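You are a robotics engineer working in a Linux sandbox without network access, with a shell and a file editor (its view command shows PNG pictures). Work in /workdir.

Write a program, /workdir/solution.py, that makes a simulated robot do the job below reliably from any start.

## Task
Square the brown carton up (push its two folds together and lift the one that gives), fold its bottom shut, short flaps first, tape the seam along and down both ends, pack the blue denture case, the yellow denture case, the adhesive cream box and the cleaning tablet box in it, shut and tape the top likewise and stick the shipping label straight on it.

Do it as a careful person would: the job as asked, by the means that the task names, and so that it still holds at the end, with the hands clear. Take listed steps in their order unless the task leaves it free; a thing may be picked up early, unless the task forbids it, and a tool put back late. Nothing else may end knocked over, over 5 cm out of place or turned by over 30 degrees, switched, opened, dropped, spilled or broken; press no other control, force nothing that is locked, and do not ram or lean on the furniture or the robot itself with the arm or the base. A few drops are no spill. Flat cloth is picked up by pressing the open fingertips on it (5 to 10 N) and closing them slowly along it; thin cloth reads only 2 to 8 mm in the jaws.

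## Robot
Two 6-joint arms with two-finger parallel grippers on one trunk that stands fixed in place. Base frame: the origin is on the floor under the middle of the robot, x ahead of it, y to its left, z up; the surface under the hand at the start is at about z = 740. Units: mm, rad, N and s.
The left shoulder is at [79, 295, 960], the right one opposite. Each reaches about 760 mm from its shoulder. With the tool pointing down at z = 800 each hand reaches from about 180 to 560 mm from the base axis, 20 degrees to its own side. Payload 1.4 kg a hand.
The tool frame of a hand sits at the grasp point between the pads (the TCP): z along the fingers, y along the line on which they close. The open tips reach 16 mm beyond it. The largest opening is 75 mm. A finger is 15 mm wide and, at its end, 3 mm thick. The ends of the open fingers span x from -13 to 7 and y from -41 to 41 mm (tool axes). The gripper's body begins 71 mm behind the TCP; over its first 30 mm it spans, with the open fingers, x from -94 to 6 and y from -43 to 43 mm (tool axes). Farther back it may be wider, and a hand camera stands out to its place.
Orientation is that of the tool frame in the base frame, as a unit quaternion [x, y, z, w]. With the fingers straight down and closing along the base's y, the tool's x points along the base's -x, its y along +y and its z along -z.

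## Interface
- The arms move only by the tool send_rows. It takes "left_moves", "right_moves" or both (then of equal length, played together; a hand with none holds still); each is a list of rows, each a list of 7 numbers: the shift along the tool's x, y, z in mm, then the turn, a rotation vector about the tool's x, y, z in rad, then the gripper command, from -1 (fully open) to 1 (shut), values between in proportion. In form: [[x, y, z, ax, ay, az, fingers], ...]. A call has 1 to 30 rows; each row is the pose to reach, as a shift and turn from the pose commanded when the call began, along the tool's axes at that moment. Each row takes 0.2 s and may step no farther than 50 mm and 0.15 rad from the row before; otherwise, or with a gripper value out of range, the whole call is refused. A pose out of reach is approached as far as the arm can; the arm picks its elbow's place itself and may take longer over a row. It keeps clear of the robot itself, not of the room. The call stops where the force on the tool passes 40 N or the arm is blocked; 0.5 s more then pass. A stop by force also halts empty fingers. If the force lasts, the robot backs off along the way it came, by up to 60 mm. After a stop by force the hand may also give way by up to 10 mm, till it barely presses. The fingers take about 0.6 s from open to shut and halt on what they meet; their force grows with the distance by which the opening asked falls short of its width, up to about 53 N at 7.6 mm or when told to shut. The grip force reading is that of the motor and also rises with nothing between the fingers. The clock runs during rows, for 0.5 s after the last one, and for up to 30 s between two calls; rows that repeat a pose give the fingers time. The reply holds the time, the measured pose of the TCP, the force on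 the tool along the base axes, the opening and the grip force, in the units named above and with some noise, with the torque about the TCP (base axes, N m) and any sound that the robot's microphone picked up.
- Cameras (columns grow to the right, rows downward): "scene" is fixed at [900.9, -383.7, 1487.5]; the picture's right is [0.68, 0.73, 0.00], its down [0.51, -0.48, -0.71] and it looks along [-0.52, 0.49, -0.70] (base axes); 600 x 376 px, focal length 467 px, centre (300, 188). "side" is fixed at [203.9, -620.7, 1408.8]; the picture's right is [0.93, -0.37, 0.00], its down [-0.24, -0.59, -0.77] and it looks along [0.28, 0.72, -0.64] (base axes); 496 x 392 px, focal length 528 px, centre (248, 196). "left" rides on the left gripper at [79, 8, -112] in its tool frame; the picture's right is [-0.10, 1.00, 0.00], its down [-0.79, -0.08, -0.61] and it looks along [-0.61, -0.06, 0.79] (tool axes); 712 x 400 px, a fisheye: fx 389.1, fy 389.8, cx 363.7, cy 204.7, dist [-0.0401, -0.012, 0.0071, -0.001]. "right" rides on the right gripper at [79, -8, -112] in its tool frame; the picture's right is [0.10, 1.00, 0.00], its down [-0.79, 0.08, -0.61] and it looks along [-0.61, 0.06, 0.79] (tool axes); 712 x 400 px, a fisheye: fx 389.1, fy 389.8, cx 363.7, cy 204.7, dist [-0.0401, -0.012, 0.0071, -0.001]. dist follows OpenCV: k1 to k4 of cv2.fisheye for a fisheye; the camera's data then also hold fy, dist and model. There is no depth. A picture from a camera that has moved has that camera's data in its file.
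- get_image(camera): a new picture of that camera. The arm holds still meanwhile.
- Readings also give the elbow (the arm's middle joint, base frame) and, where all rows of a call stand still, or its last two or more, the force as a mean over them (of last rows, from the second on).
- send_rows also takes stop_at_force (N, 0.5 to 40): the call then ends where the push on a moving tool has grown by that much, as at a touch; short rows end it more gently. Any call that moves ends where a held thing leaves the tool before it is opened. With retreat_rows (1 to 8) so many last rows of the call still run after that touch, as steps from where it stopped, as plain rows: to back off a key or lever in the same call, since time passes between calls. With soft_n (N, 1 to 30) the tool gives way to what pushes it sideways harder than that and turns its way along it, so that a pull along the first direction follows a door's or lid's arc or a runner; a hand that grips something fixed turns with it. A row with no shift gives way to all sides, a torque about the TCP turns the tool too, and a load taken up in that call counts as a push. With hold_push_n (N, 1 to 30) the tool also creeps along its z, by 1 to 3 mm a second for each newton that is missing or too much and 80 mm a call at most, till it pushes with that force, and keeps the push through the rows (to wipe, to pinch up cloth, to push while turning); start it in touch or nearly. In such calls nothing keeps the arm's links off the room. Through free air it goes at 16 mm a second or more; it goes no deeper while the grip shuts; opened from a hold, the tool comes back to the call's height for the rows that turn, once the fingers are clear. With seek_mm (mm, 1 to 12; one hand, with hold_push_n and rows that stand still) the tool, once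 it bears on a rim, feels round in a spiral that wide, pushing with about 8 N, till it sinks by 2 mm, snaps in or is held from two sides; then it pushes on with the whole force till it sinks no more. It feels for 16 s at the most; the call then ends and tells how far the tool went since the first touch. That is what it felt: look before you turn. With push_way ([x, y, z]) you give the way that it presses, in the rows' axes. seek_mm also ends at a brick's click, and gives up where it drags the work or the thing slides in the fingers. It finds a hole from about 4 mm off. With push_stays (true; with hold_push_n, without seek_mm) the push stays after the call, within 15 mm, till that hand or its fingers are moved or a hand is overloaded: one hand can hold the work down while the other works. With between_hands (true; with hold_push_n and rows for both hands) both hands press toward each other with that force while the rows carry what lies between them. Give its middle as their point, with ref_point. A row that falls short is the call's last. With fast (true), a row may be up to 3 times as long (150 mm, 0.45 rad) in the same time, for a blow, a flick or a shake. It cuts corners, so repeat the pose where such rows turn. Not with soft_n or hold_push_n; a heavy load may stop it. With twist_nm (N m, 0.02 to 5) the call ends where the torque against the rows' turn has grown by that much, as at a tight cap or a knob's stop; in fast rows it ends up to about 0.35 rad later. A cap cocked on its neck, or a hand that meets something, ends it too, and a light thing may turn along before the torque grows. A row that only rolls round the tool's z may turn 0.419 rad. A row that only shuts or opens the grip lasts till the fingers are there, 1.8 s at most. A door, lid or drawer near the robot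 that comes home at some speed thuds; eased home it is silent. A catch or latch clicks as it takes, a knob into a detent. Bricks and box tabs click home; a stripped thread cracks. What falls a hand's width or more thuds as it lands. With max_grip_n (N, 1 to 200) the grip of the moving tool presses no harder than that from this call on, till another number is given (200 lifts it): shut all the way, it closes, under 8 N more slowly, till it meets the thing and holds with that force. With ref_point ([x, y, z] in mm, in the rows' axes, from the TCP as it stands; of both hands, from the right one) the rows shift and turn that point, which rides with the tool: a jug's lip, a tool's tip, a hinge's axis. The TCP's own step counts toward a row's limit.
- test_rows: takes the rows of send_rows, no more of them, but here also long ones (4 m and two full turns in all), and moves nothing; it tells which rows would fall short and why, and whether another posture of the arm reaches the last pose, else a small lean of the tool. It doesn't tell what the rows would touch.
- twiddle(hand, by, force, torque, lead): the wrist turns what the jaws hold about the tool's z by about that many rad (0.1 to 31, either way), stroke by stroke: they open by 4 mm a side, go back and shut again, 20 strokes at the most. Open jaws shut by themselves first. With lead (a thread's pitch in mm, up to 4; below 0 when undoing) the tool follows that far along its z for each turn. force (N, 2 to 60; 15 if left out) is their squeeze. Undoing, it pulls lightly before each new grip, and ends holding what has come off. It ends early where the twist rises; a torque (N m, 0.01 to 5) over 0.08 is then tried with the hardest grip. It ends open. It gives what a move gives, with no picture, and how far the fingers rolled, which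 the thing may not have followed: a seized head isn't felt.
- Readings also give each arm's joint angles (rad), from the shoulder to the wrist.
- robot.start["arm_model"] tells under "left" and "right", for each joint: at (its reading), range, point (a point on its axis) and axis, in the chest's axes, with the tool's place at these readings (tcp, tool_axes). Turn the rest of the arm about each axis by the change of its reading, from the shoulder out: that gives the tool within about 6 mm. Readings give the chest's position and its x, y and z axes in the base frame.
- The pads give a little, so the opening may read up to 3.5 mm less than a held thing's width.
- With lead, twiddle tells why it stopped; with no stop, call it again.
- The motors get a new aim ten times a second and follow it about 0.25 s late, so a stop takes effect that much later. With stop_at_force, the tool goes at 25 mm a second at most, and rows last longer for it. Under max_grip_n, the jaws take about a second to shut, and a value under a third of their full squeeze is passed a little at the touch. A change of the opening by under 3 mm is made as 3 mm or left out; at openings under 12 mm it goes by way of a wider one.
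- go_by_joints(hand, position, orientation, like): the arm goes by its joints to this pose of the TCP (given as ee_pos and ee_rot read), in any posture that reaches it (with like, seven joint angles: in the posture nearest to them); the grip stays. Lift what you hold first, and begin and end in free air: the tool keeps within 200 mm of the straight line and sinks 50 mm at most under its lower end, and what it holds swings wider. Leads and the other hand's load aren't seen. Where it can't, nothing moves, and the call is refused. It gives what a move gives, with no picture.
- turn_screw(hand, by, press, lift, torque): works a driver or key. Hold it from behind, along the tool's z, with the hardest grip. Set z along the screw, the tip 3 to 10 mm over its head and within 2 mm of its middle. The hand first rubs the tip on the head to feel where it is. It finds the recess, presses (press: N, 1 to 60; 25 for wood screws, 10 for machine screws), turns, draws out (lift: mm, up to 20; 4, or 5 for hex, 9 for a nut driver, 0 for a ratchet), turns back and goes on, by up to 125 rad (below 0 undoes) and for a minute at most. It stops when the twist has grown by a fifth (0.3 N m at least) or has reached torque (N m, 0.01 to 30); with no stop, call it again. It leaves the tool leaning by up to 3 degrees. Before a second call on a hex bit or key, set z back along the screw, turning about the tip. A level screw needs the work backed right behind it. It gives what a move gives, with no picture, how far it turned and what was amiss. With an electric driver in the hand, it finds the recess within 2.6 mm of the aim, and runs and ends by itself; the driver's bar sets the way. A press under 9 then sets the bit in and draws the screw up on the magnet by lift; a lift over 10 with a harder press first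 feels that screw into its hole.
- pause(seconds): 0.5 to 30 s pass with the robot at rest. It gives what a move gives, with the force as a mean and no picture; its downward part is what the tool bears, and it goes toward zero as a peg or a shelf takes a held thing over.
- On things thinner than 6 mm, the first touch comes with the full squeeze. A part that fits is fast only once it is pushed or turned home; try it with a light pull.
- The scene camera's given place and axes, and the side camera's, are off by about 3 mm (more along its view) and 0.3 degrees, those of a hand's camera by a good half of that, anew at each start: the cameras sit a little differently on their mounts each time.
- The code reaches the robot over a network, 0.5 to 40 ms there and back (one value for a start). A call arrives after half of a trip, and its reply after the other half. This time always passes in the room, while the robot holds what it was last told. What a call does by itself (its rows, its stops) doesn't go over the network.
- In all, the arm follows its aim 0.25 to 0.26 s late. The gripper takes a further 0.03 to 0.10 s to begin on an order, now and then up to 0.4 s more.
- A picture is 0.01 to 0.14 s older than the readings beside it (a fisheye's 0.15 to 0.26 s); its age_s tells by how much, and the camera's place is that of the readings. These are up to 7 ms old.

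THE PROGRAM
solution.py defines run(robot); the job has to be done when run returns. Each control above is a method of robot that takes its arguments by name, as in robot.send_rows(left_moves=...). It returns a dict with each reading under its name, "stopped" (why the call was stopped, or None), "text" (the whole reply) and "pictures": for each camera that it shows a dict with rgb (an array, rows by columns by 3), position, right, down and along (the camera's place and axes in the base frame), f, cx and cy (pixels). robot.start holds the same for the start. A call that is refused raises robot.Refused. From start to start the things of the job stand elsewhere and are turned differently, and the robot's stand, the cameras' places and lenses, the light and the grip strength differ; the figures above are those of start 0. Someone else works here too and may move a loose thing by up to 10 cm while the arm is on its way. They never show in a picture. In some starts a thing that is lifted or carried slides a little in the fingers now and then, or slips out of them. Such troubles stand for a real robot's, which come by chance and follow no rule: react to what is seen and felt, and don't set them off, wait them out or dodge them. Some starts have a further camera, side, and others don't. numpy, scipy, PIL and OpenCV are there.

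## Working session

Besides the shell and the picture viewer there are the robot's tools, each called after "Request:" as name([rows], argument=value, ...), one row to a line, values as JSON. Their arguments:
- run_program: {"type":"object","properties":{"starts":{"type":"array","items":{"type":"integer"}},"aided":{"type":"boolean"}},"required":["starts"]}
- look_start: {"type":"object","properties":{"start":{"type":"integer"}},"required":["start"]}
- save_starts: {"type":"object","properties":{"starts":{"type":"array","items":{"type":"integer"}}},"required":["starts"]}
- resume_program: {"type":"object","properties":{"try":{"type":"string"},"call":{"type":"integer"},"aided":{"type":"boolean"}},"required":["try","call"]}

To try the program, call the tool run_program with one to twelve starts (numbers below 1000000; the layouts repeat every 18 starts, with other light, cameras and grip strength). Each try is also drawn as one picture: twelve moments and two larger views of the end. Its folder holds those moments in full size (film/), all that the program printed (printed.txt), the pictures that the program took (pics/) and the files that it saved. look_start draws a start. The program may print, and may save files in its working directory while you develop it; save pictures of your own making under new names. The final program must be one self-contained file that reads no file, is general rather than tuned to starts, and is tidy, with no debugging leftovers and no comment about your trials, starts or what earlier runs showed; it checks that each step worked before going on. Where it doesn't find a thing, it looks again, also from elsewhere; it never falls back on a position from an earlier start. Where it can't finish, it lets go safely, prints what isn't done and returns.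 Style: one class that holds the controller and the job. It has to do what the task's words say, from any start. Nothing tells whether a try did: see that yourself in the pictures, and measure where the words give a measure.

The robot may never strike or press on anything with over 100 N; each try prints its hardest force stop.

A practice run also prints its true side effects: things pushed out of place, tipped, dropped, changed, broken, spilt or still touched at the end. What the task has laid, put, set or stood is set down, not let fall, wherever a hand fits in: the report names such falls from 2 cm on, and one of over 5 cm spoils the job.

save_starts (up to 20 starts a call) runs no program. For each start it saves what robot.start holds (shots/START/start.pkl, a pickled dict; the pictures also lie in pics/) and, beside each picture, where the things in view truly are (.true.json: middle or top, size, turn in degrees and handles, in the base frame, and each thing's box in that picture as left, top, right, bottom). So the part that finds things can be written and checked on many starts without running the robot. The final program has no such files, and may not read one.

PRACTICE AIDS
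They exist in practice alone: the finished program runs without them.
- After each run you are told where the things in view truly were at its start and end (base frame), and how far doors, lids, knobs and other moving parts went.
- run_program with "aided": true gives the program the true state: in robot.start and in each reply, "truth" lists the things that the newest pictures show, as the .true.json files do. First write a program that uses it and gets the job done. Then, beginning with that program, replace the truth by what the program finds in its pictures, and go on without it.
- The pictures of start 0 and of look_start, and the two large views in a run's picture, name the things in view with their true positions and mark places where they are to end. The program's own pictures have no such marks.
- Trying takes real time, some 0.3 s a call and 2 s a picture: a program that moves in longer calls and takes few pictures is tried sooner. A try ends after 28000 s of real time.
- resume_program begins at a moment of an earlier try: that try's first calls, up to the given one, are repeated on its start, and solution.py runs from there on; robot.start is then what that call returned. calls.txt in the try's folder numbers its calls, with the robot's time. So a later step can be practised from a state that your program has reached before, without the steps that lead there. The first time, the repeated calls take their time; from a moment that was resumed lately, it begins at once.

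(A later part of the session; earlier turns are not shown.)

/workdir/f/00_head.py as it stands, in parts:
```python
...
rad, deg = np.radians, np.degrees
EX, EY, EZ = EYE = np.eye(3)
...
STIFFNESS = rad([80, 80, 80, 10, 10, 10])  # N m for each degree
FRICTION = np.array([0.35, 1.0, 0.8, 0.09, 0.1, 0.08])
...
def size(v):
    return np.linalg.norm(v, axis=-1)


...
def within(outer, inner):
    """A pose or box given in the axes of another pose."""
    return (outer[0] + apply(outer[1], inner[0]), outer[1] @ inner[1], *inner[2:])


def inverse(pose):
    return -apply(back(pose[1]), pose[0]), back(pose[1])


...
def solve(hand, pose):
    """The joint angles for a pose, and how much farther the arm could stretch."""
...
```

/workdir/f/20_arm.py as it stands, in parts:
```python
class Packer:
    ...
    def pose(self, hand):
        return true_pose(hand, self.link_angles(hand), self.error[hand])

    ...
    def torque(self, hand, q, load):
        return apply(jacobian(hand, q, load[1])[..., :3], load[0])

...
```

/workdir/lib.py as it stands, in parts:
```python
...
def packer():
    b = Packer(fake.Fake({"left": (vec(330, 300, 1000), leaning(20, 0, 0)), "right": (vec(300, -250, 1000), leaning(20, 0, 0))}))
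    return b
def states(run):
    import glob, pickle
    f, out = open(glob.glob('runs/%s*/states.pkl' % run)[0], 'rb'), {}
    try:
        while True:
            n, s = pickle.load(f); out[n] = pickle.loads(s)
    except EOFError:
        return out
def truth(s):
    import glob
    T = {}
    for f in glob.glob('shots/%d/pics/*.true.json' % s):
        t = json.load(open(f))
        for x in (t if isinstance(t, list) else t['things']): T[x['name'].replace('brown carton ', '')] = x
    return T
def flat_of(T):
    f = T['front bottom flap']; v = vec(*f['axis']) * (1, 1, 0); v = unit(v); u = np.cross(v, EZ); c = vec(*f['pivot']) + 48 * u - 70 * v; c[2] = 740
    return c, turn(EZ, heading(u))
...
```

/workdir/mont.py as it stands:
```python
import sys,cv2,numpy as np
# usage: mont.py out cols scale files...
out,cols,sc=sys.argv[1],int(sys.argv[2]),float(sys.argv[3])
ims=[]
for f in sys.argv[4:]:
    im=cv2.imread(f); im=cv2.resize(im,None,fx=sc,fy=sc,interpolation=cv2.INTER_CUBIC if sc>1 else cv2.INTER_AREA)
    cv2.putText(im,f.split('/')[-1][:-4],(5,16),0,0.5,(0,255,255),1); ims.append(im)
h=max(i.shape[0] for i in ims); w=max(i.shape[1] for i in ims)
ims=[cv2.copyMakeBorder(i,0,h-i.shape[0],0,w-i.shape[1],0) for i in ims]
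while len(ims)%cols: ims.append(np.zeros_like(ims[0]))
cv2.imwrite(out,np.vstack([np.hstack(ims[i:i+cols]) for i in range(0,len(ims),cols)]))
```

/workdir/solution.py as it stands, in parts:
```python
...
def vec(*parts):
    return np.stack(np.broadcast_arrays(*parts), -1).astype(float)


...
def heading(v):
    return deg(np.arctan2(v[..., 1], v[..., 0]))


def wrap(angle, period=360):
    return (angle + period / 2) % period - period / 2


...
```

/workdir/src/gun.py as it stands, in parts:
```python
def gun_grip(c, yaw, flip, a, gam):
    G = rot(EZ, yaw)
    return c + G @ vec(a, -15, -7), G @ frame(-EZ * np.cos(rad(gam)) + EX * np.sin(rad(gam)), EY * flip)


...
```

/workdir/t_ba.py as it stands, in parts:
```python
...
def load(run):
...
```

```bash
cd /workdir && cat > t_x.py <<'E'
from lib import *
np.set_printoptions(precision=2)
from scipy.optimize import least_squares
b = packer(); D = []
for run in '078', '082', '056', '055', '054', '081', '077':
  St = states(run); prev = None
  for n in sorted(St):
    if 'was' not in St[n]: continue
    vars(b).update(St[n]); b.now = St[n]['was']
    q = deg(np.delete(b.now['left_joint angles'], 2)); c = solve('left', b.sent['left'])[0]
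    if prev is not None and b.weight['left'][0].any() and not b.push['left'][0].any() and b.pose('left')[0][2] > 800 and size(q - prev) > 0.5:
        D.append((q, STIFFNESS * (c - q), np.tanh((q - prev) / 0.3)))
    prev = q
q, tau, s = (np.array(x) for x in zip(*D)); hold = inverse(gun_grip(1))
def res(p):
    return ((tau - b.torque('left', q, (p[0] * EZ, within(hold, (p[1:4], EYE))[0])) - p[4:] * FRICTION * s) / FRICTION).ravel()
r = least_squares(res, np.r_[5, 35, 0, -5, np.ones(6)], loss='soft_l1')
print(len(q), r.x, np.median(res(r.x).reshape(-1, 6), 0), np.median(abs(res(r.x).reshape(-1, 6)), 0))
E
python3 t_x.py; cat src/sq.py; cat src/gun.py
```

```text
95 [ 4.69 15.67  4.32 39.23  0.93  1.18  1.13  1.02  0.71  0.26] [ 0.23  0.18 -0.51  0.16 -0.11 -0.09] [0.52 0.39 0.73 0.78 0.36 0.42]

TIP = vec(0, 0, 16)


def flatframe(T):
    f = T["front bottom flap"]
    v = vec(*f["axis"]); v[2] = 0; v = unit(v); u = np.cross(v, EZ)
    c = vec(*f["pivot"]) + 48 * u - 70 * v; c[2] = TABLE
    return c, u, v


def gcmd(opening):
    return 2 * (75 - opening) / 75 - 1


def at(h, t, R, F=(0, 0, 0), off=TIP):
    return bear(h, t - R @ off, R, (vec(*F), t))


def square(b, top=148, zl=0.0, zr=8.5, shift=90):
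    OFF = {"left": TIP, "right": vec(0, -13, 16)}
    tip = lambda h: b.pose(h)[0] + b.pose(h)[1] @ OFF[h]
    A = lambda h, t, F=(0, 0, 0): at(h, t, R[h], F, OFF[h])
    c, u, v = flatframe(b.truth)
    yaw = deg(np.arctan2(u[1], u[0]))
    R = {"left": rot(u, -30) @ down(yaw, 10), "right": rot(u, 20) @ down(yaw, 20)}
    P = {h: c + v * 190 * SIDE[h] for h in HANDS}
    b.move(left=A("left", P["left"] + EZ * 60) + (1,), right=A("right", P["right"] + EZ * 60) + (gcmd(26),))
    b.move(**{h: A(h, P[h] + EZ * 15) for h in HANDS}, step=15)
    b.move(**{h: A(h, P[h], (0, 0, -4)) for h in HANDS}, step=5)
    z0 = {h: tip(h)[2] for h in HANDS}
    Z = {"left": z0["left"] + zl, "right": z0["right"] + zr}
    off = {h: 0.0 for h in HANDS}
    for y in (187, 184, 181, 178, 174, 170, 166, 162):
        b.move(**{h: A(h, (c + v * y * SIDE[h]) * vec(1, 1, 0) + EZ * (Z[h] + off[h])) for h in HANDS}, step=5)
        for h in HANDS:
            off[h] += 0.7 * (Z[h] - tip(h)[2])
    T = {h: tip(h) for h in HANDS}
    say("tips", T, z0)
    L = lambda y, z, fy=0, fz=0: A("left", T["left"] + v * y + EZ * z, v * fy + EZ * fz)
    Rt = lambda y, z, fy=0, fz=0: A("right", T["right"] + v * y + EZ * z, v * fy + EZ * fz)
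    b.move(left=L(0, 0, -7, -0.6), right=Rt(0, 0, 8, -1), step=8)
    b.move(right=Rt(0, 30, 8), step=8)
    for f in (12, 16, 20, 23, 26, 29, 32, 35):
        b.move(left=L(0, 0, -f * 0.9, -2), right=Rt(0, 30, f, -0.08 * f), step=10); b.angles(f)
        if b.truth["left wall"]["now"] > 5:
            break
    arc = lambda a, s=0, fy=0, fz=0, dz=0: Rt(140 - 140 * np.cos(rad(a)) - s, 140 * np.sin(rad(a)) - 10 + dz, fy, fz)
    for a, f in ((17, 19), (24, 17), (32, 13), (40, 9), (50, 6), (60, 3)):
        b.move(left=L(0, 0, -f, -3), right=arc(a, 0, f, -f * np.tan(rad(a / 3)), 5), step=12); b.angles(a); b.show(a, ["right"])
    b.move(left=L(0, 4), right=arc(60))
    b.move(left=L(-shift, 4), right=arc(60, shift), step=10); b.show("shift"); b.angles()
    for a in (75, 90, 100):
        b.move(right=arc(a, shift, 1), step=10); b.show(a, ["right"]); b.angles()
    b.move(right=arc(100, shift, 1, -5, -3), step=5); b.show("press", ["right"]); b.angles()
    b.move(left=L(-shift + 20, 50), step=15)
    b.move(left=L(-shift + 60, 200))
    for a in (110, 120, 130, 138):
        b.move(right=arc(a, shift, 2, -3, 3), step=10); b.show(a, ["right"]); b.angles()
    b.wait(15)
    for a in (135, 120, 105, 90):
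        b.move(right=arc(a, shift, 0, 0, 10), step=10); b.angles(a)
    b.move(right=arc(85, shift, 0, 0, 60), step=10); b.angles("free")


def gun_grip(c, yaw, flip, a, gam):
    G = rot(EZ, yaw)
    return c + G @ vec(a, -15, -7), G @ frame(-EZ * np.cos(rad(gam)) + EX * np.sin(rad(gam)), EY * flip)


def gun_balls(flip, a, gam):
    S = np.array([(x, -15, 0, 18) for x in (-140, -112, -84, -56)] + [(35, 12, 0, 56), (-20, -15, -10, 22), (95, -30, -22, 12), (125, -25, 0, 14)] + [(142, -47, z, 13) for z in (-17, 0, 17)], float)
    p, R = gun_grip(np.zeros(3), 0, flip, a, gam)
    return np.column_stack([(S[:, :3] - p) @ R, S[:, 3]])


def take_gun(b, c, yaw, flip, a, gam, boxes):
    p, R = gun_grip(c, yaw, flip, a, gam)
    transit(b, "left", p - R[:, 2] * 70, R, boxes + [(c, rot(EZ, yaw), vec(153, 62, 29))], gcmd(55))
    b.move(left=(p - R[:, 2] * 35,), step=15); b.settle("left", 1); b.look("left")
    b.move(left=(p, R), step=8); b.show("at", ["left"])
    b.move(left=[(None, None, 1)] * 4); b.show("shut", ["left"])


def loaded(c, yaw, flip, a, gam, up=0, share=1.0):
    p, R = gun_grip(c + EZ * up, yaw, flip, a, gam)
    return bear("left", p, R, (EZ * 4.5 * share, c + rot(EZ, yaw) @ vec(30, 0, 0)))


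def gun_truth(b):
    b.look("side"); b.look("scene")
    g = b.truth["red tape gun"]; say(g)
    return vec(*g["centre"]), g["yaw"]


def turn_gun(b, c, yaw, spot, yaw1, flip, boxes):
    """Lays the gun down with its grip at that spot."""
    a, gam = -60, 0
    take_gun(b, c, yaw, flip, a, gam, boxes)
    g0 = c + rot(EZ, yaw) @ vec(a, -15, 0)
    at = lambda k: (g0 + (spot - g0) * k - rot(EZ, yaw + (yaw1 - yaw) * k) @ vec(a, -15, 0), yaw + (yaw1 - yaw) * k)
    b.move(left=loaded(c, yaw, flip, a, gam, 15), step=6)
    b.move(left=[loaded(*at(k), flip, a, gam, 15) for k in np.linspace(0, 1, 6)[1:]], step=12, turn=0.08); b.show("turned", ["left"])
    b.move(left=loaded(*at(1), flip, a, gam, 0, 0), step=5)
    b.move(left=[(None, None, gcmd(55))] * 3)
    b.move(left=(b.goal["left"][0] + EZ * 70,), step=15)
    return at(1)
```

```bash
cd /workdir && cat src/turn.py | sed -n 1,150p; cat x0.py x1.py | head -120
```

```text
def thing_boxes(T):
    out = [T["wall"]] if "wall" in T else []
    for n, t in T.items():
        if n != "wall" and "size" in t and "centre" in t and len(t["size"]) == 3 and "carton" not in n and n != "label feeder":
            c, h = vec(*t["centre"]), vec(*t["size"]) / 2
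            if n == "shipping label":
                c, h = c * (1, 1, 0) + (0, 0, 778) + rot(EZ, t["yaw"]) @ vec(0, 13, 0), vec(60, 72, 38)
            out.append((c, rot(EZ, t["yaw"]), h))
    return out


def room_gap(h, p, R, opening, boxes, table=True):
    c, r, m = balls(h, p, R, opening)
    g = min([m.min() * 150] + [box_gap(c, r, B).min() - 10 for B in BODY] + [box_gap(c, r, B).min() for B in boxes] + [(c[..., 2] - r).min() - TABLE if table else 1e3])
    return g, c, r


def plan_turn(c0, C0, c1, C1, boxes, grip, share=1.0):
    w = rotvec(C1 @ C0.T)
    ks = np.linspace(0, 1, 5)
    D = Rot.from_rotvec(ks[:, None] * w).as_matrix()
    Dh = Rot.from_rotvec(ks[:, None] * w * share).as_matrix()
    Cs = D @ C0
    cs = c0 + (c1 - c0) * ks[:, None]
    cs[:, 2] = TABLE + np.abs(Cs[:, 2, :]) @ vec(95, 70, 120)
    out = {}
    for h in HANDS:
        s = SIDE[h]
        wide = h == "right"
        def poses(x):
            y = vec(0, np.cos(rad(x[0])), np.sin(rad(x[0])))
            R = Cs @ frame(-s * EX * np.cos(rad(x[1])) + np.cross(EX, y) * np.sin(rad(x[1])), y)
            if not wide:
                R = Rot.from_rotvec(ks[:, None] * w * x[3]).as_matrix() @ R[0] @ rot(EZ, x[2])
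            return cs + Cs @ vec(95 * s, *grip) - R @ TIP, R
        def score(x):
            p, R = poses(x)
            g, c, r = room_gap(h, p, R, 70 * wide, boxes)
            loc = (c - cs[:, None]) @ Cs
            dist = np.linalg.norm(loc[0] - vec(95 * s, *grip), axis=-1)
            own = box_gap(loc, r, (np.zeros(3), np.eye(3), vec(95, 70, 120)))
            return min(g, (own[:, TIPS:] / np.minimum(dist[TIPS:] / 120, 1)).min(), 30 + 100 * (abs(np.cos(rad(x[0]))) - 0.7) if wide else 35 + 5 * x[3])
        x, sc = search(score, (-90, -70, -180, 0.3), (270, 70, 180, 1))
        say("turn", h, x, sc)
        out[h] = poses(x)
    return out, cs, Cs


def transit(b, h, p, R, boxes, g=None, extra=None):
    """Goes through free air along a curve in joint space that keeps clear of things."""
    o = HANDS[h == "left"]
    op = lambda k: (1 - b.grip[k]) * 37.5
    oc, orad, _ = balls(o, b.goal[o][0][None], b.goal[o][1][None], op(o))
    q0, q1 = ik(h, *b.goal[h])[0], ik(h, p, R)[0]
    opening = max(op(h), 0 if g is None else (1 - g) * 37.5)
    def curve(x, n):
        t = np.linspace(0, 1, n)[:, None]
        return q0 + (q1 - q0) * t + 3 * t * (1 - t) * ((1 - t) * x[:6] + t * x[6:])
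    def gaps(x):
        q = curve(x, 21)
        P, Rs = chain(h, q)[:2]
        c, r, m = balls(h, P, Rs, opening)
        m = np.minimum(m, np.minimum(q - Q_MIN, Q_MAX - q).min(1))
        if extra is not None:
            c, r = np.concatenate([c, P[:, None] + extra[:, :3] @ Rs.transpose(0, 2, 1)], 1), np.r_[r, extra[:, 3]]
        return np.min([m * 300, (c[..., 2] - r).min(1) - TABLE, ball_gap(c, r, oc, orad).min((1, 2))] + [box_gap(c, r, B).min(1) for B in BODY + boxes], 0), P
    def score(x):
        G, P = gaps(x)
        s = np.r_[0, np.cumsum(np.linalg.norm(np.diff(P, axis=0), axis=1))]
        want = np.minimum(35, np.minimum(G[0] + 0.25 * s, G[-1] + 0.25 * (s[-1] - s)))
        return min((G - want).min(), 0) - 3 * np.abs(x).sum() - s[-1] / 100
    x = np.zeros(12)
    if gaps(x)[0].min() < 35:
        best = score(x)
        for size in (0.4, 1.0):
            y, sc = search(score, [-size] * 12, [size] * 12, rounds=10, size=60)
            if sc > best:
                x, best = y, sc
            if best > -15:
                break
        say("transit", h, round(best), gaps(x)[0].round())
    n = int(np.abs(np.diff(curve(x, 21), axis=0)).max(1).sum() / 0.07) + 2
    return b.move(**{h: [(a, A, g) for a, A in zip(*chain(h, curve(x, n)[1:])[:2])]}, step=45, turn=0.145)


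def quarter(b, c0, C0, c1, C1, grip, squeeze=4):
    boxes = thing_boxes(b.truth)
    out, cs, Cs = plan_turn(c0, C0, c1, C1, boxes, grip)
    X = C0[:, 0]
    own = [(c0, C0, vec(95, 70, 120))]
    for h in HANDS:
        p, R = out[h]
        transit(b, h, p[0] + X * SIDE[h] * 30, R[0], boxes + own, gcmd(70 * (h == 'right')))
    def W(k, f, out_by=0, dz=0):
        return {h: bear(h, out[h][0][k] + Cs[k][:, 0] * SIDE[h] * out_by + EZ * dz, out[h][1][k], (-f * SIDE[h] * Cs[k][:, 0], out[h][0][k] + out[h][1][k] @ TIP)) for h in HANDS}
    b.move(**W(0, 0), step=8)
    b.move(**W(0, squeeze), step=8); b.show("pinch"); b.angles()
    for k in range(5):
        b.move(**W(k, squeeze, 0, 20), step=12, turn=0.08); b.angles(k)
    b.look("side", "scene")
    b.move(**W(4, squeeze, 0, -5), step=6); b.show("down"); b.angles()
    b.move(**W(4, 0, 30, -3), step=8); b.angles("free")


def hoist(b, c0, C0, end, c1, yaw1, sag=8):
    """end: -1 bottom, +1 top flap. C0: carton axes with Y up. Stands the carton with that end up."""
    boxes = thing_boxes(b.truth)
    X, up, out = C0[:, 0], C0[:, 1], C0[:, 2] * end
    axis = np.cross(out, up)
    dyaw = yaw1 - deg(np.arctan2(-out[1], -out[0]))
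    hinge0 = c0 + up * 70 + out * 48
    back = rot(EZ, dyaw) @ -out
    hinge1 = c1 * (1, 1, 0) + EZ * (TABLE + 168) + back * 70
    ks = np.array([0, 0, 0.5, 1, 1, 1, 1, 1])
    edge = hinge1 - back * 140 - EZ * 168
    arc = [edge + back * (140 * np.sin(a) - 168 * np.cos(a)) + EZ * (168 * np.sin(a) + 140 * np.cos(a)) for a in rad((57, 57, 68, 79, 90))]
    top = arc[0] + EZ * 18
    hinges = np.array([hinge0, hinge0 + EZ * 30, (hinge0 + top) / 2 + EZ * 25, top] + [a + EZ * 3 for a in arc[1:]])
    def poses(x, side):
        bend, slant, along = x
        R0 = frame(-out * np.cos(rad(slant)) + X * np.sin(rad(slant)), up * side)
        tilt = bend + (90 - bend) * ks
        D = turns(EZ, rad(dyaw * ks)) @ turns(axis, rad(tilt))
        p, R = hinges + D @ (out * 48 + X * along), D @ R0
        p[0] = hinge0 + out * 70 + X * along + D[0] @ (-out * 22 + up * (38 * np.tan(rad(bend)) + 20 - 37))
        return p, R
    def score(x, h, side):
        p, R = poses(x, side)
        g, c, r = room_gap(h, p, R, 40, boxes)
        c0_, r0_, _ = balls(h, p[:1], R[:1], 75)
        walls = min(box_gap(c0_, r0_, (c0 + X * s * 95, C0, vec(2, 70, 118))).min() for s in (-1, 1))
        return min(g, walls + 15, box_gap(c0_[:, 26:], r0_[26:], (c0, C0, vec(95, 70, 120))).min(), 45) - 0.3 * x[0] - 0.1 * abs(x[2])
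    found = [(search(lambda x: score(x, h, side), (10, -60, -40), (45, 60, 40), rounds=4, size=42), h, side) for h in HANDS for side in (-1, 1)]
    say("hoist", found)
    (x, sc), h, side = max(found, key=lambda f: f[0][1])
    p, R = poses(x, side)
    transit(b, h, p[0] - R[0][:, 2] * 60, R[0], boxes + [(c0, C0, vec(95, 70, 120))], -1)
    b.move(**{h: (p[0], R[0])}, step=15); b.angles("in")
    b.move(**{h: [(p[1], R[1], -0.5)] + [(None, None, 1)] * 4}, step=10); b.angles("shut"); b.show("shut", [h])
    for k in range(2, 8):
        b.move(**{h: (p[k], R[k])}, step=12, turn=0.08); b.angles(k); b.show(k, [h])
    b.move(**{h: [(None, None, 0.2)] * 3}); b.angles("open")
    b.move(**{h: (p[7] + EZ * 70,)}, step=15); b.angles("free")
    return h
def run(robot): pass


def run(robot):
    b = Packer(robot)
    b.start5()
    carton = b.true_carton()
    b.things["carton"] = body(carton, 118)
    b.travel("left", (vec(300, 330, 1000), leaning(20, 0, 0)))
    gun = b.things["gun"][:2]
    b.take_gun(gun, -1)
    turned = tool_at(vec(372, 392, 769), turn(EZ, -50), vec(-60, -15, 0))
    b.follow(15, left=shifted(b.holding_gun(turned), 15 * EZ)); b.show("turned", "l")
    b.lay_gun(turned)
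    target = vec(400, 60, 860), turn(EZ, 27)
    b.fold_long_flaps(carton, target)
    b.peek(); say(TRUTH["red tape gun"], turned[0])
    g = TRUTH["red tape gun"]
    b.take_gun((vec(*g["centre"]), turn(EZ, g["yaw"])), 1)
    b.follow(15, left=shifted(b.goal["left"], 45 * EZ)); b.settle("left"); b.show("up", "l")
    b.peek(); say(TRUTH["red tape gun"], within(b.pose("left"), b.gun_hold)[0], b.bias["left"] * STIFFNESS)
```

```bash
cd /workdir && cat src/see.py; cat t_ba8.py
```

```text
def sag(q):
    """How far the wrist gives under the hand's weight, for rows of joint angles."""
    lean, swing = q[:, 1:4].sum(1), q[:, 4] - np.pi / 2
    give = np.zeros_like(q)
    give[:, 3], give[:, 4] = np.sin(lean) * (0.95 + 0.62 * np.cos(swing)), 0.62 * np.sin(swing) * np.cos(lean)
    return rad(0.6) * give


def to_pixels(view, points):
    d = (points - view["eye"]) @ view["axes"]
    r = np.hypot(d[..., 0], d[..., 1]) + 1e-9
    if view["dist"] is None:
        scale = 1 / np.maximum(d[..., 2], 1e-6)
    else:
        t = np.minimum(np.arctan2(r, d[..., 2]), 1.5)
        scale = t * np.polyval([*view["dist"][::-1], 1], t * t) / r
    return view["centre"] + view["focal"] * d[..., :2] * scale[..., None]


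def to_rays(view, pixels):
    d = (pixels - view["centre"]) / view["focal"]
    r = np.linalg.norm(d, axis=-1, keepdims=True) + 1e-9
    t = np.arctan(r) if view["dist"] is None else r
    for _ in range(0 if view["dist"] is None else 6):
        t = r / np.polyval([*view["dist"][::-1], 1], t * t)
    return np.concatenate([d / r * np.sin(t), np.cos(t)], -1) @ view["axes"].T


def to_level(view, pixels, z):
    d = to_rays(view, pixels)
    return view["eye"] + d * (z - view["eye"][2]) / np.minimum(d[..., 2:], -1e-3)


def sample(image, pixels, outside=0.0):
    return ndimage.map_coordinates(image, [pixels[..., 1], pixels[..., 0]], order=1, cval=outside)


def entry(eye, rays, box):
    """How far along each ray the box begins; infinite where the ray misses it."""
    middle, axes, half = box
    o, d = (eye - middle) @ axes, rays @ axes + 1e-12
    a, b = (-half - o) / d, (half - o) / d
    near, far = np.minimum(a, b).max(-1), np.maximum(a, b).min(-1)
    return np.where((near < far) & (near > 0), near, np.inf)


def depth(eye, rays, boxes):
    return np.min([np.full(rays.shape[:-1], np.inf)] + [entry(eye, rays, box) for box in boxes], 0)


def edge_points(boxes, spacing):
    """Points along the boxes' edges: the box's number, the place in it and the edge's direction."""
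    out = []
    for i, (_, _, half) in enumerate(boxes):
        for k in np.flatnonzero(half > spacing):
            n = int(2 * half[k] / spacing)
            for signs in ((0, 1, 1), (0, 1, -1), (0, -1, 1), (0, -1, -1)):
                places = np.roll(signs, k) * half + np.outer(np.linspace(-1, 1, n + 2)[1:-1], np.eye(3)[k] * half[k])
                out.append(np.column_stack([np.full(n, i), places, np.tile(np.eye(3)[k], (n, 1))]))
    return np.vstack(out)


def placed(boxes, marks):
    i = marks[:, 0].astype(int)
    return np.array([b[0] for b in boxes])[i] + np.einsum("nij,nj->ni", np.array([b[1] for b in boxes])[i], marks[:, 1:4])


def outline(view, colour, boxes, reach, spacing=6, blockers=()):
    """Points on the boxes' outline, with the pixel at which the colour ends near each and the outward direction there."""
    marks = edge_points(boxes, spacing)
    points = placed(boxes, marks)
    px = to_pixels(view, points)
    t = to_pixels(view, placed(boxes, marks[:, :4] + np.pad(marks[:, 4:], ((0, 0), (1, 0))))) - px
    n = t[:, ::-1] * (1, -1) / (np.linalg.norm(t, axis=1, keepdims=True) + 1e-9)
    hit = [np.isfinite(depth(view["eye"], to_rays(view, px + n * s), boxes)) for s in (-0.2, 0.2, -3, 3)]
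    n *= np.where(hit[0], 1, -1)[:, None]
    ok = (hit[0] != hit[1]) & (hit[2] == hit[0]) & (hit[3] == hit[1]) & (sample(view["open"], px) > 0.99)
    ok &= depth(view["eye"], to_rays(view, px), blockers) > np.linalg.norm(points - view["eye"], axis=1) - 3
    marks, px, n = marks[ok], px[ok], n[ok]
    steps = np.arange(-reach - 3, reach + 3.1, 0.5)
    line = px[:, None] + steps[:, None] * n[:, None]
    mask, level = tint(view, colour)
    inside, value = sample(mask, line), sample(level, line)
    fall = (value[:, 4:-8] - value[:, 8:-4]) * (inside[:, :-12] > 0.5) * (inside[:, 12:] < 0.5) * (sample(view["open"], line)[:, 12:] > 0.99)
    fall = np.pad(fall, ((0, 0), (1, 1)))
    k, rows = np.clip((fall / (1 + (np.linspace(-1, 1, fall.shape[1])) ** 2)).argmax(1), 1, fall.shape[1] - 2), np.arange(len(px))
    a, b, c = fall[rows, k - 1], fall[rows, k], fall[rows, k + 1]
    shift = -reach + 0.5 * (k - 1 + np.clip(0.5 * (a - c) / np.minimum(a - 2 * b + c, -1e-6), -1, 1))
    found = b > 3
    return marks[found], (px + n * shift[:, None])[found], n[found], len(px)


def tint(view, colour):
    """Where the picture has that colour, and a level that falls at its rim."""
    if colour not in view:
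        r, g, b = np.moveaxis(cv2.GaussianBlur(view["rgb"].astype(np.float32), (0, 0), 0.7) / view["cast"], -1, 0)
        top = np.maximum(np.maximum(r, g), b) + 4
        hue = deg(np.arctan2(np.sqrt(3) * (g - b), 2 * r - g - b))
        full = 1 - (np.minimum(np.minimum(r, g), b) + 4) / top
        low, high, least, most, bright, weights = COLOURS[colour]
        mask = ((hue - low) % 360 < high - low) & (full > least) & (full < most) & (top > bright) & (view["open"] > 0)
        view[colour] = mask.astype(np.float32), weights[0] * r + weights[1] * g + weights[2] * b
    return view[colour]


COLOURS = {"brown": (22, 48, 0.22, 0.68, 35, (1, 0, -1))}


def misses(view, boxes, found):
    marks, px, n = found[:3]
    return ((to_pixels(view, placed(boxes, marks)) - px) * n).sum(1)


def improve(residual, x):
    """One Gauss-Newton step."""
    r = residual(x)
    J = np.column_stack([(residual(x + 1e-4 * e) - r) * 1e4 for e in np.eye(len(x))])
    return x - np.linalg.lstsq(J, r, rcond=None)[0]


def flat_carton(x):
    """The panels of the flat carton; x: its middle and yaw."""
    G = rot(EZ, x[2])
    parts = [(70, 1.8, 0, 118, 95), (-70, 10.9, 0, 118, 95), (95, 8, -2, 48, 70), (95, 8, -2, 114.5, 64), (-95, 4, -2, 48, 70), (-95, 4, -2, 114.5, 64)]
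    return [(vec(x[0], x[1], TABLE + z) + G[:, 1] * v, G @ rot(EX, tilt), vec(a, b, 1.75)) for v, z, tilt, a, b in parts]


def matches(views):
    """Pairs of rays, in their cameras' axes, that seem to show the same spot."""
    sift, seen, rows = cv2.SIFT_create(1200, contrastThreshold=0.02), [], []
    for i, view in enumerate(views):
        keys, d = sift.detectAndCompute(cv2.cvtColor(view["rgb"], cv2.COLOR_RGB2GRAY), view["open"].astype(np.uint8))
        d, rays = np.sqrt(d / d.sum(1, keepdims=True)), to_rays(view, np.array([k.pt for k in keys]) - 0.25) @ view["axes"]
        for j, (e, others) in enumerate(seen):
            S = d @ e.T
            best, two = S.argmax(1), np.partition(S, -2, 1)[:, -2:]
            ok = (S.argmax(0)[best] == np.arange(len(d))) & (1 - two[:, 1] < 0.64 * (1 - two[:, 0]))
            rows.append(np.column_stack([np.full((ok.sum(), 3), (i, j, ok.sum())), rays[ok], others[best[ok]]]))
        seen.append((d, rays))
    return np.vstack(rows)


def aim(views, errors):
    """Gives the hand views their true places; errors: for each hand six joint offsets and the camera's shift and turn."""
    for hand, e in zip(HANDS, errors):
        own = [v for v in views if v["hand"] == hand]
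        if own:
            q = np.array([v["q"] for v in own])
            turn = Rot.from_rotvec(rad(e[9:])).as_matrix()
            for v, p, R in zip(own, *chain(hand, q + rad(e[:6]) + sag(q))[:2]):
                v["eye"], v["axes"] = p + R @ (v["mount"][0] + e[6:9]), R @ turn @ v["mount"][1]


def crossing(views, pairs):
    """By how many pixels the paired rays miss each other, and whether they meet at a likely place."""
    eye, axes = np.array([v["eye"] for v in views]), np.array([v["axes"] for v in views])
    i, j = pairs[:, :2].T.astype(int)
    a, b, base = np.einsum("nij,nj->ni", axes[i], pairs[:, 3:6]), np.einsum("nij,nj->ni", axes[j], pairs[:, 6:]), eye[j] - eye[i]
    n = np.cross(a, b)
    size = (n * n).sum(1) + 1e-9
    far = np.array([(np.cross(base, d) * n).sum(1) / size for d in (b, a)])
    return 390 * (n * base).sum(1) / np.sqrt(size) / (np.hypot(*far) + 1e-9), (far > 80).all(0) & (far < 1200).all(0) & (size > 0.01)


def calibrate(views, locate):
    """The arms' errors and the flat carton's pose that fit the hand pictures best."""
    pairs = matches(views)
    usual, spread = np.tile([0, 0.3, 0, 1.5] + [0] * 8, 2), np.tile([1.2, 0.6, 0.6, 2.2, 1.5, 1.5] + [1.7] * 3 + [0.17] * 3, 2)
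    x = np.r_[usual, 0, 0, 0]
    for step, scale in enumerate((25, 15, 9, 5, 3, 2, 4, 3, 2, 1.2, 1, 1)):
        aim(views, x[:24].reshape(2, 12))
        if step == 6:
            x[24:] = locate(views)
        miss, likely = crossing(views, pairs)
        weight = likely / (1 + (miss / scale) ** 2) / np.sqrt(1 + pairs[:, 2] / 15)
        found = [(v, outline(v, "brown", flat_carton(x[24:]), round(4 * scale), 10)) for v in views] if step >= 6 else []
        trust = [0.6 / (1 + (misses(v, flat_carton(x[24:]), f) / scale / 1.5) ** 2) for v, f in found]

        def residual(y):
            aim(views, y[:24].reshape(2, 12))
            boxes = flat_carton(y[24:])
            parts = [crossing(views, pairs)[0] * weight] + [misses(v, boxes, f) * w for (v, f), w in zip(found, trust)]
            return np.r_[np.concatenate(parts) / scale, (y[:24] - usual) / spread]
        x = improve(residual, x)
    aim(views, x[:24].reshape(2, 12))
    return x[:24].reshape(2, 12), x[24:], np.concatenate([misses(v, flat_carton(x[24:]), f) for v, f in found])


def make_view(picture, hand=None, pose=None, opening=0):
    rgb = np.asarray(picture["rgb"])
    view = dict(rgb=rgb, hand=hand, eye=vec(*picture["position"]), axes=np.column_stack([picture[k] for k in ("right", "down", "along")]),
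                focal=vec(picture["f"], picture.get("fy", picture["f"])), centre=vec(picture["cx"], picture["cy"]), dist=picture.get("dist"),
                open=np.ones(rgb.shape[:2], np.float32), cast=np.ones(3, np.float32))
    if hand:
        p, R = pose
        view.update(q=ik(hand, p, R)[0], mount=(R.T @ (view["eye"] - p), R.T @ view["axes"]))
        for side in (-1, 1):
            for part in ([(x, side * (opening / 2 + y), z) for x, z, thick in FINGER_RIM for y in (-1, thick)], [(x, y, z) for x in (-97, 8) for y in np.linspace(-50, 50, 9) for z in (-60, -88)]):
                hull = cv2.convexHull(to_pixels(view, p + np.array(part) @ R.T).astype(np.int32))
                cv2.fillConvexPoly(view["open"], hull, 0)
        view["open"] = cv2.erode(view["open"], np.ones((13, 13)))
    return view


FINGER_RIM = [(7, 16, 3), (-5, 16, 3), (7, -5, 8), (7, -28, 17), (7, -45, 29), (7, -62, 29), (-55, -42, 28), (-97, -56, 28)]
from dev import *
exec(open('t_ba7.py').read().split('names=')[0].split('import *')[1])
for run in sys.argv[1:]:
    V,T=load(run); ct=flat_truth(T)
    st=pickle.load(open(f'shots/{run.split("start")[1]}/start.pkl','rb'))
    log=[l for l in pickle.load(open(f'runs/{run}/log.pkl','rb')) if l[1] in HANDS]
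    e,c,m=calibrate(V,lambda V:ct+(5,-5,1))
    pairs=matches(V); miss,likely=crossing(V,pairs); pairs=pairs[likely&(abs(miss)<2.5)]
    w=1/np.sqrt(1+pairs[:,2]/15)
    found=[(v,outline(v,'brown',flat_carton(c),4,10)) for v in V]
    D={}
    for h in HANDS:
        own=[v for v in V if v['hand']==h]; q=np.array([v['q'] for v in own])
        D[h]=own,q,torques(h,q),np.array([ik(h,*l[0])[0] for l in log if l[1]==h])-q
    def tq_(h,q,tq,dq,e,S):
        return q+rad(e[:6]+vec(0,S[0],S[0],S[1],S[1],0)*tq+vec(0,0,0,1,1,0)*S[2]*np.tanh(tq/.05)+vec(S[3],0,0,0,0,0)*np.tanh(dq*KP/RUB*3))
    def aim2(E,S):
        for hand,e in zip(HANDS,E):
            own,q,tq,dq=D[hand]; turn=Rot.from_rotvec(rad(e[9:12])).as_matrix(); s=SIDE[hand]
            P,Rs=chain(hand,tq_(hand,q,tq,dq,e,S))[:2]
            o=vec(60,300*s,960); B=Rot.from_rotvec(rad([e[15],e[16],0])).as_matrix()
            for v,p,R in zip(own,P,Rs):
                p=o+e[12:15]+B@(p-o); R=B@R
                v['eye'],v['axes']=p+R@(v['mount'][0]+e[6:9]),R@turn@v['mount'][1]
    print(run,len(pairs))
    for tilt in (0.01,2):
        x=np.r_[np.pad(e,((0,0),(0,5))).ravel(),np.zeros(4)]
        def parts(y):
            aim2(y[:34].reshape(2,17),y[34:]); B=flat_carton(ct)
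            return crossing(V,pairs)[0],np.concatenate([misses(v,B,f) for v,f in found])
        for it in range(7):
            a,b=parts(x); wa=w/np.sqrt(1+(a/.7)**2); wb=.4/np.sqrt(1+(b/1.5)**2)
            def res(y):
                a,b=parts(y); return np.r_[a*wa*2,b*wb*2,y[:34]/np.tile([1.5]*6+[1.7]*3+[.17]*3+[20]*3+[tilt]*2,2),y[34:]/10]
            x=improve(res,x)
        a,b=parts(x)
        print('  %.3f %.3f'%(np.median(abs(a)),np.median(abs(b))),x[34:])
        for h,e_ in zip(HANDS,x[:34].reshape(2,17)):
            q0=ik(h,vec(*st[h+'_ee_pos']),Rot.from_quat(st[h+'_ee_rot']).as_matrix())[0]
            print('     ',e_.round(1).tolist(),'wrist-only at start',(fk(h,q0+rad(e_[:6])*(0,0,0,1,1,1))[0]-fk(h,q0)[0]).round(1))
```

```bash
cd /workdir && python3 mont.py v/a.png 3 0.75 $(for i in 0 1 2 3 4 6 7 8 9 10 12 13 14 15 16; do echo shots/$i/pics/000_scene.png; done); for i in $(seq 0 17); do echo -n "$i:"; ls shots/$i/pics/*side.png 2>/dev/null | wc -l | tr '\n' ' '; done; python3 - <<'E'
import json
for i in range(18):
    j=json.load(open(f'/workdir/shots/{i}/pics/000_scene.json'))
    print(i, [round(x) for x in j['position']], [round(x,2) for x in j['along']], round(j['f']), end=' | ')
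    try:
        j=json.load(open(f'/workdir/shots/{i}/pics/000_side.json')); print([round(x) for x in j['position']], round(j['f']))
    except Exception: print()
E
```

```text
0:1 1:1 2:1 3:1 4:1 5:1 6:1 7:1 8:1 9:1 10:1 11:1 12:1 13:1 14:1 15:1 16:1 17:1 0 [901, -384, 1488] [-0.52, 0.49, -0.7] 467 | [204, -621, 1409] 528
1 [78, -528, 1654] [0.29, 0.51, -0.81] 388 | [-194, -916, 2236] 538
2 [-54, -943, 1546] [0.32, 0.77, -0.55] 516 | [1103, 16, 1366] 510
3 [1048, -238, 1513] [-0.63, 0.38, -0.67] 459 | [-726, -1248, 2318] 538
4 [1168, 138, 1441] [-0.74, -0.17, -0.65] 446 | [-427, -1761, 2031] 538
5 [1262, -468, 1722] [-0.69, 0.35, -0.63] 516 | [41, -87, 1779] 462
6 [1080, -390, 1385] [-0.74, 0.45, -0.5] 470 | [168, -88, 1858] 391
7 [57, -536, 1641] [0.33, 0.49, -0.81] 390 | [1154, 254, 1914] 538
8 [94, -541, 1657] [0.22, 0.57, -0.79] 392 | [790, -465, 1657] 535
9 [227, -570, 1660] [0.2, 0.61, -0.77] 516 | [853, -500, 1632] 492
10 [726, -661, 1542] [-0.34, 0.64, -0.69] 516 | [179, -204, 1780] 392
11 [94, -480, 1652] [0.26, 0.5, -0.82] 375 | [-176, -853, 2244] 538
12 [507, -438, 1651] [-0.16, 0.65, -0.74] 516 | [642, -914, 2215] 538
13 [-53, -666, 1953] [0.31, 0.52, -0.8] 516 | [1204, 104, 1953] 538
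14 [146, -845, 1885] [0.18, 0.66, -0.73] 516 | [868, -455, 1620] 510
15 [979, 231, 1418] [-0.7, -0.29, -0.66] 444 | [145, -66, 1801] 426
16 [966, 77, 1526] [-0.62, -0.04, -0.79] 482 | [-765, -1308, 2104] 538
17 [992, -396, 1544] [-0.58, 0.4, -0.71] 471 | [130, -289, 1775] 480
```

View /workdir/v/a.png

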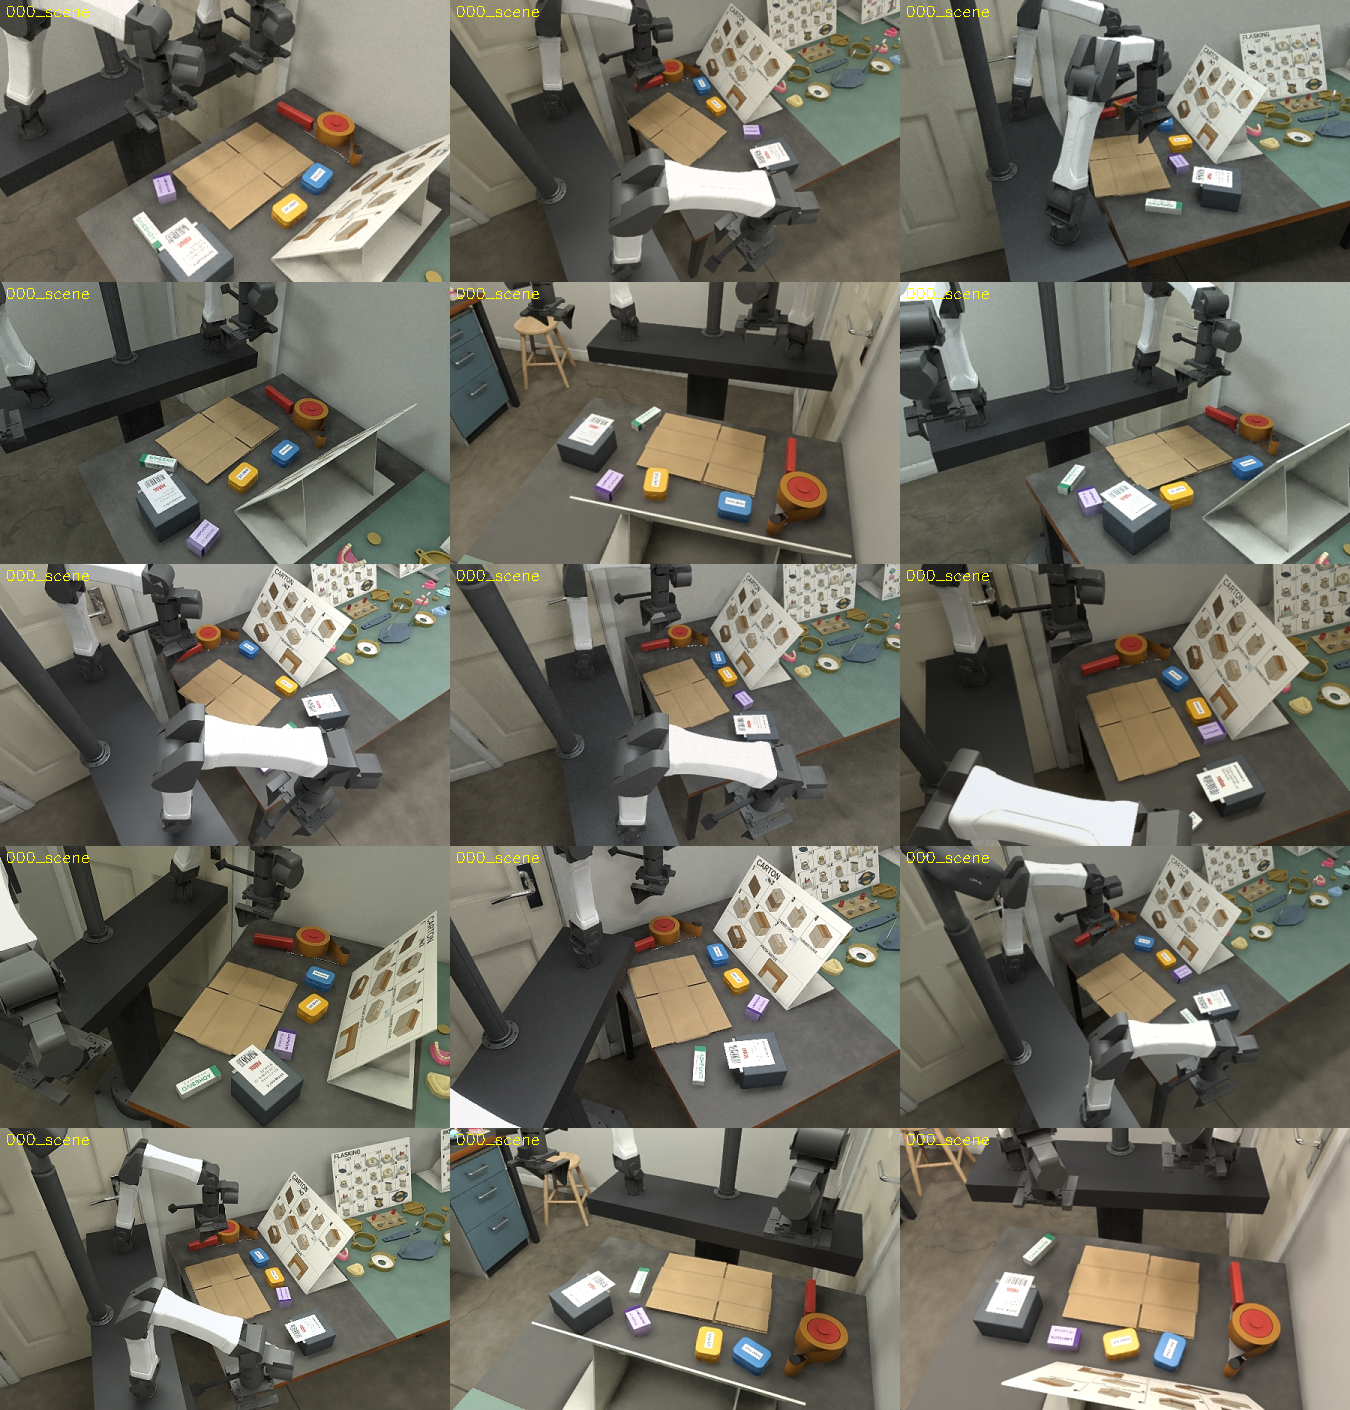

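```bash
cd /workdir && tail -32 runs/034_start5/solution.py | cut -c1-220; cat dev.py | head -40; python3 - <<'E'
from lib import *
import pickle
for s in range(18):
    T = truth(s); f = flat_of(T); st = pickle.load(open(f'shots/{s}/start.pkl','rb'))
    loc = lambda n: ((vec(*T[n]['centre']) - f[0]) @ f[1]).round().astype(int).tolist() + [round(wrap(T[n].get('yaw', 0) - heading(f[1][:,0])))] if n in T else None
    print(s, f[0][:2].round(), round(heading(f[1][:,0])), 'z', T['back wall']['centre'][2] if 'back wall' in T else None, 'gun', loc('red tape gun'), 'lab', loc('shipping label'), [(n, loc(n)) for n in T if 'door' in n or 'leaf' in n], vec(*st['left_ee_pos']).round(), vec(*st['right_ee_pos']).round())
E
```

```text
    c, u, v = flatframe(b.truth)
    yaw = deg(np.arctan2(u[1], u[0]))
    G = rot(EZ, yaw)
    boxes = [(c + v * 860 + EZ * 460, G, vec(2000, 500, 1000)), (c + u * 400 + EZ * 130, G, vec(150, 400, 140)), (c, G, vec(600, 600, 85))]
    rng = np.random.default_rng(1)
    park = {h: (c * (0, 1, 0) * 0.5 + vec(300, 400 * SIDE[h] - 100, 1020), down(0, 25)) for h in HANDS}
    for h, o in (HANDS[::-1], HANDS):
        transit(b, o, *park[o], boxes, 1)
        q = rng.uniform(Q_MIN + 0.12, Q_MAX - 0.12, (400000, 6))
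        q[:, 0] = rng.uniform(-0.4, 1.4, len(q))
        p, R = chain(h, q)[:2]
        eye = p + R @ CAM[h][0]
        d = c - eye; n = np.linalg.norm(d, axis=1)
        ax = R @ rot(EY, 6) @ CAM[h][1]
        ok = (n > 230) & (n < 400) & ((d * ax).sum(1) / n > np.cos(rad(12))) & (-d[:, 2] / n > 0.55) & (p[:, 0] > 230)
        q, p, R = q[ok], p[ok], R[ok]
        cs, rs, m = balls(h, p, R, 0)
        g = np.min([box_gap(cs, rs, B).min(1) for B in boxes + BODY] + [ball_gap(cs, rs, *held(b, o)).min((1, 2))], 0)
        ok = (g > 35) & (m > 0.1)
        q, p, R = q[ok], p[ok], R[ok]
        pick = [0]
        for _ in range(21):
            pick.append(np.min([np.linalg.norm((q - q[i]) * (2, 2, 2, 1.5, 1.5, 1), axis=1) for i in pick], 0).argmax())
        say(h, len(q))
        now = ik(h, *b.goal[h])[0]
        while pick:
            i = min(pick, key=lambda i: np.abs(q[i] - now).max()); pick.remove(i); now = q[i]
            if not transit(b, h, p[i], R[i], boxes, 1):
                b.sync(h)
            b.move(**{h: [(None,)] * 2})
            b.look(h, tag=b.cmd[h])
    b.dump()
import pickle,sys,time
exec(open('src/base.py').read().replace('open("dbg.txt", "w")','sys.stdout'))
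for f in ('geo','see'): exec(open(f'src/{f}.py').read())
def load(run):
    log=pickle.load(open(f'runs/{run}/log.pkl','rb')); V=[]; T={}
    for tag,cam,r in log:
        T.update({t['name'].replace('brown carton ',''):t for t in r.get('truth') or []})
        if cam in HANDS:
            V.append(make_view(r['pictures'][cam],cam,(vec(*r[cam+'_ee_pos']),Rot.from_quat(r[cam+'_ee_rot']).as_matrix()),r[cam+'_opening']))
    return V,T
def flat_truth(T):
    l,b=vec(*T['left wall']['centre']),vec(*T['back wall']['centre']); v=unit((l-vec(*T['back wall']['pivot']))*(1,1,0))
    c=(l-95*v+b+70*v)/2
    return vec(c[0],c[1],deg(np.arctan2(-v[0],v[1])))
def draw(v,boxes,found=None,scale=1):
    im=cv2.resize((v['rgb']*(0.5+0.5*v['open'][...,None])).astype(np.uint8)[...,::-1],None,fx=scale,fy=scale,interpolation=cv2.INTER_CUBIC)
    P=lambda a:tuple(int(round((k+.5)*scale-.5)) for k in np.clip(a,-1e4,1e4))
    if boxes:
      for a in to_pixels(v,placed(boxes,edge_points(boxes,4) if found is None else found[0])): cv2.circle(im,P(a),1,(0,0,255),-1)
    if found is not None:
        for a in found[1]: cv2.circle(im,P(a),1,(0,255,0),-1)
    return im
def sheet(ims,cols,path='v/m.png',scale=1):
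    h,w=max(i.shape[0] for i in ims),max(i.shape[1] for i in ims); out=np.zeros((h*-(-len(ims)//cols),w*cols,3),np.uint8)
    for k,i in enumerate(ims): out[k//cols*h:k//cols*h+i.shape[0],k%cols*w:k%cols*w+i.shape[1]]=i
    cv2.imwrite(path,cv2.resize(out,None,fx=scale,fy=scale,interpolation=cv2.INTER_AREA))
0 [464.  87.] -1 z 751.0 gun None lab [113, -281, 75, -90] [] [330. 220. 955.] [322. -81. 956.]
1 [447. 107.] 16 z 751.0 gun None lab [97, -353, 75, -120] [] [335. 208. 955.] [ 282. -433.  953.]
2 [352.  45.] -12 z 751.0 gun None lab [230, -210, 75, -114] [] [339. 202. 955.] [324. -83. 955.]
3 [363. 149.] 14 z 751.0 gun [123, 263, 29, -10] lab [92, -288, 75, -99] [] [ 300.  258. 1020.] [ 297. -401.  952.]
4 [479.  61.] -6 z 751.0 gun None lab [88, -306, 75, -93] [('door lever', [-359, 401, 281, 6])] [ 290.  166. 1018.] [ 270. -452.  991.]
5 [395. 111.] 4 z 751.0 gun [43, 282, 29, 5] lab [116, -279, 75, -90] [] [334. 215. 955.] [ 290. -424. 1012.]
6 [365. 193.] -3 z 751.0 gun None lab [190, -244, 75, -77] [] [347. 273. 955.] [ 304. -387.  987.]
7 [454.  29.] 13 z 751.0 gun None lab [147, -300, 75, -126] [('door lever', [-196, 501, 281, -13])] [ 255.   95. 1006.] [ 256. -468.  988.]
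8 [403. 160.] 3 z 751.0 gun None lab [126, -279, 75, -113] [] [ 305.  250. 1025.] [ 301. -401.  952.]
9 [483.  83.] 1 z 751.0 gun None lab [115, -279, 75, -90] [('door lever', [-357, 427, 281, -1])] [ 277.  189. 1010.] [ 280. -441. 1013.]
10 [412.  31.] 2 z 751.0 gun [70, 334, 29, 12] lab [138, -218, 75, -113] [] [359. 167. 955.] [ 275. -446.  954.]
11 [455. 143.] 6 z 751.0 gun [44, 282, 29, 5] lab [116, -280, 75, -90] [] [347. 275. 954.] [ 295. -409.  952.]
12 [324. 321.] 31 z 751.0 gun [16, 271, 29, 14] lab [100, -293, 75, -101] [('door lever', [-390, 346, 281, -31])] [160. 544. 955.] [ 315. -347.  954.]
13 [414. 105.] 8 z 751.0 gun None lab [181, -273, 75, -114] [] [344. 251. 955.] [ 292. -419.  982.]
14 [408.  95.] 5 z 751.0 gun [78, 274, 29, 3] lab [168, -312, 75, -89] [] [340. 203. 955.] [ 284. -435.  954.]
15 [310.  70.] 7 z 751.0 gun [79, 276, 29, -3] lab [152, -301, 75, -119] [] [313. 245. 983.] [ 287. -428.  986.]
16 [416.  71.] -7 z 751.0 gun None lab [117, -280, 75, -90] [] [ 281.  179. 1023.] [ 310. -123.  955.]
17 [417. -18.] -14 z 751.0 gun [-12, 286, 29, 14] lab [216, -242, 75, -80] [] [306. 136. 991.] [ 251. -478. 1001.]
```

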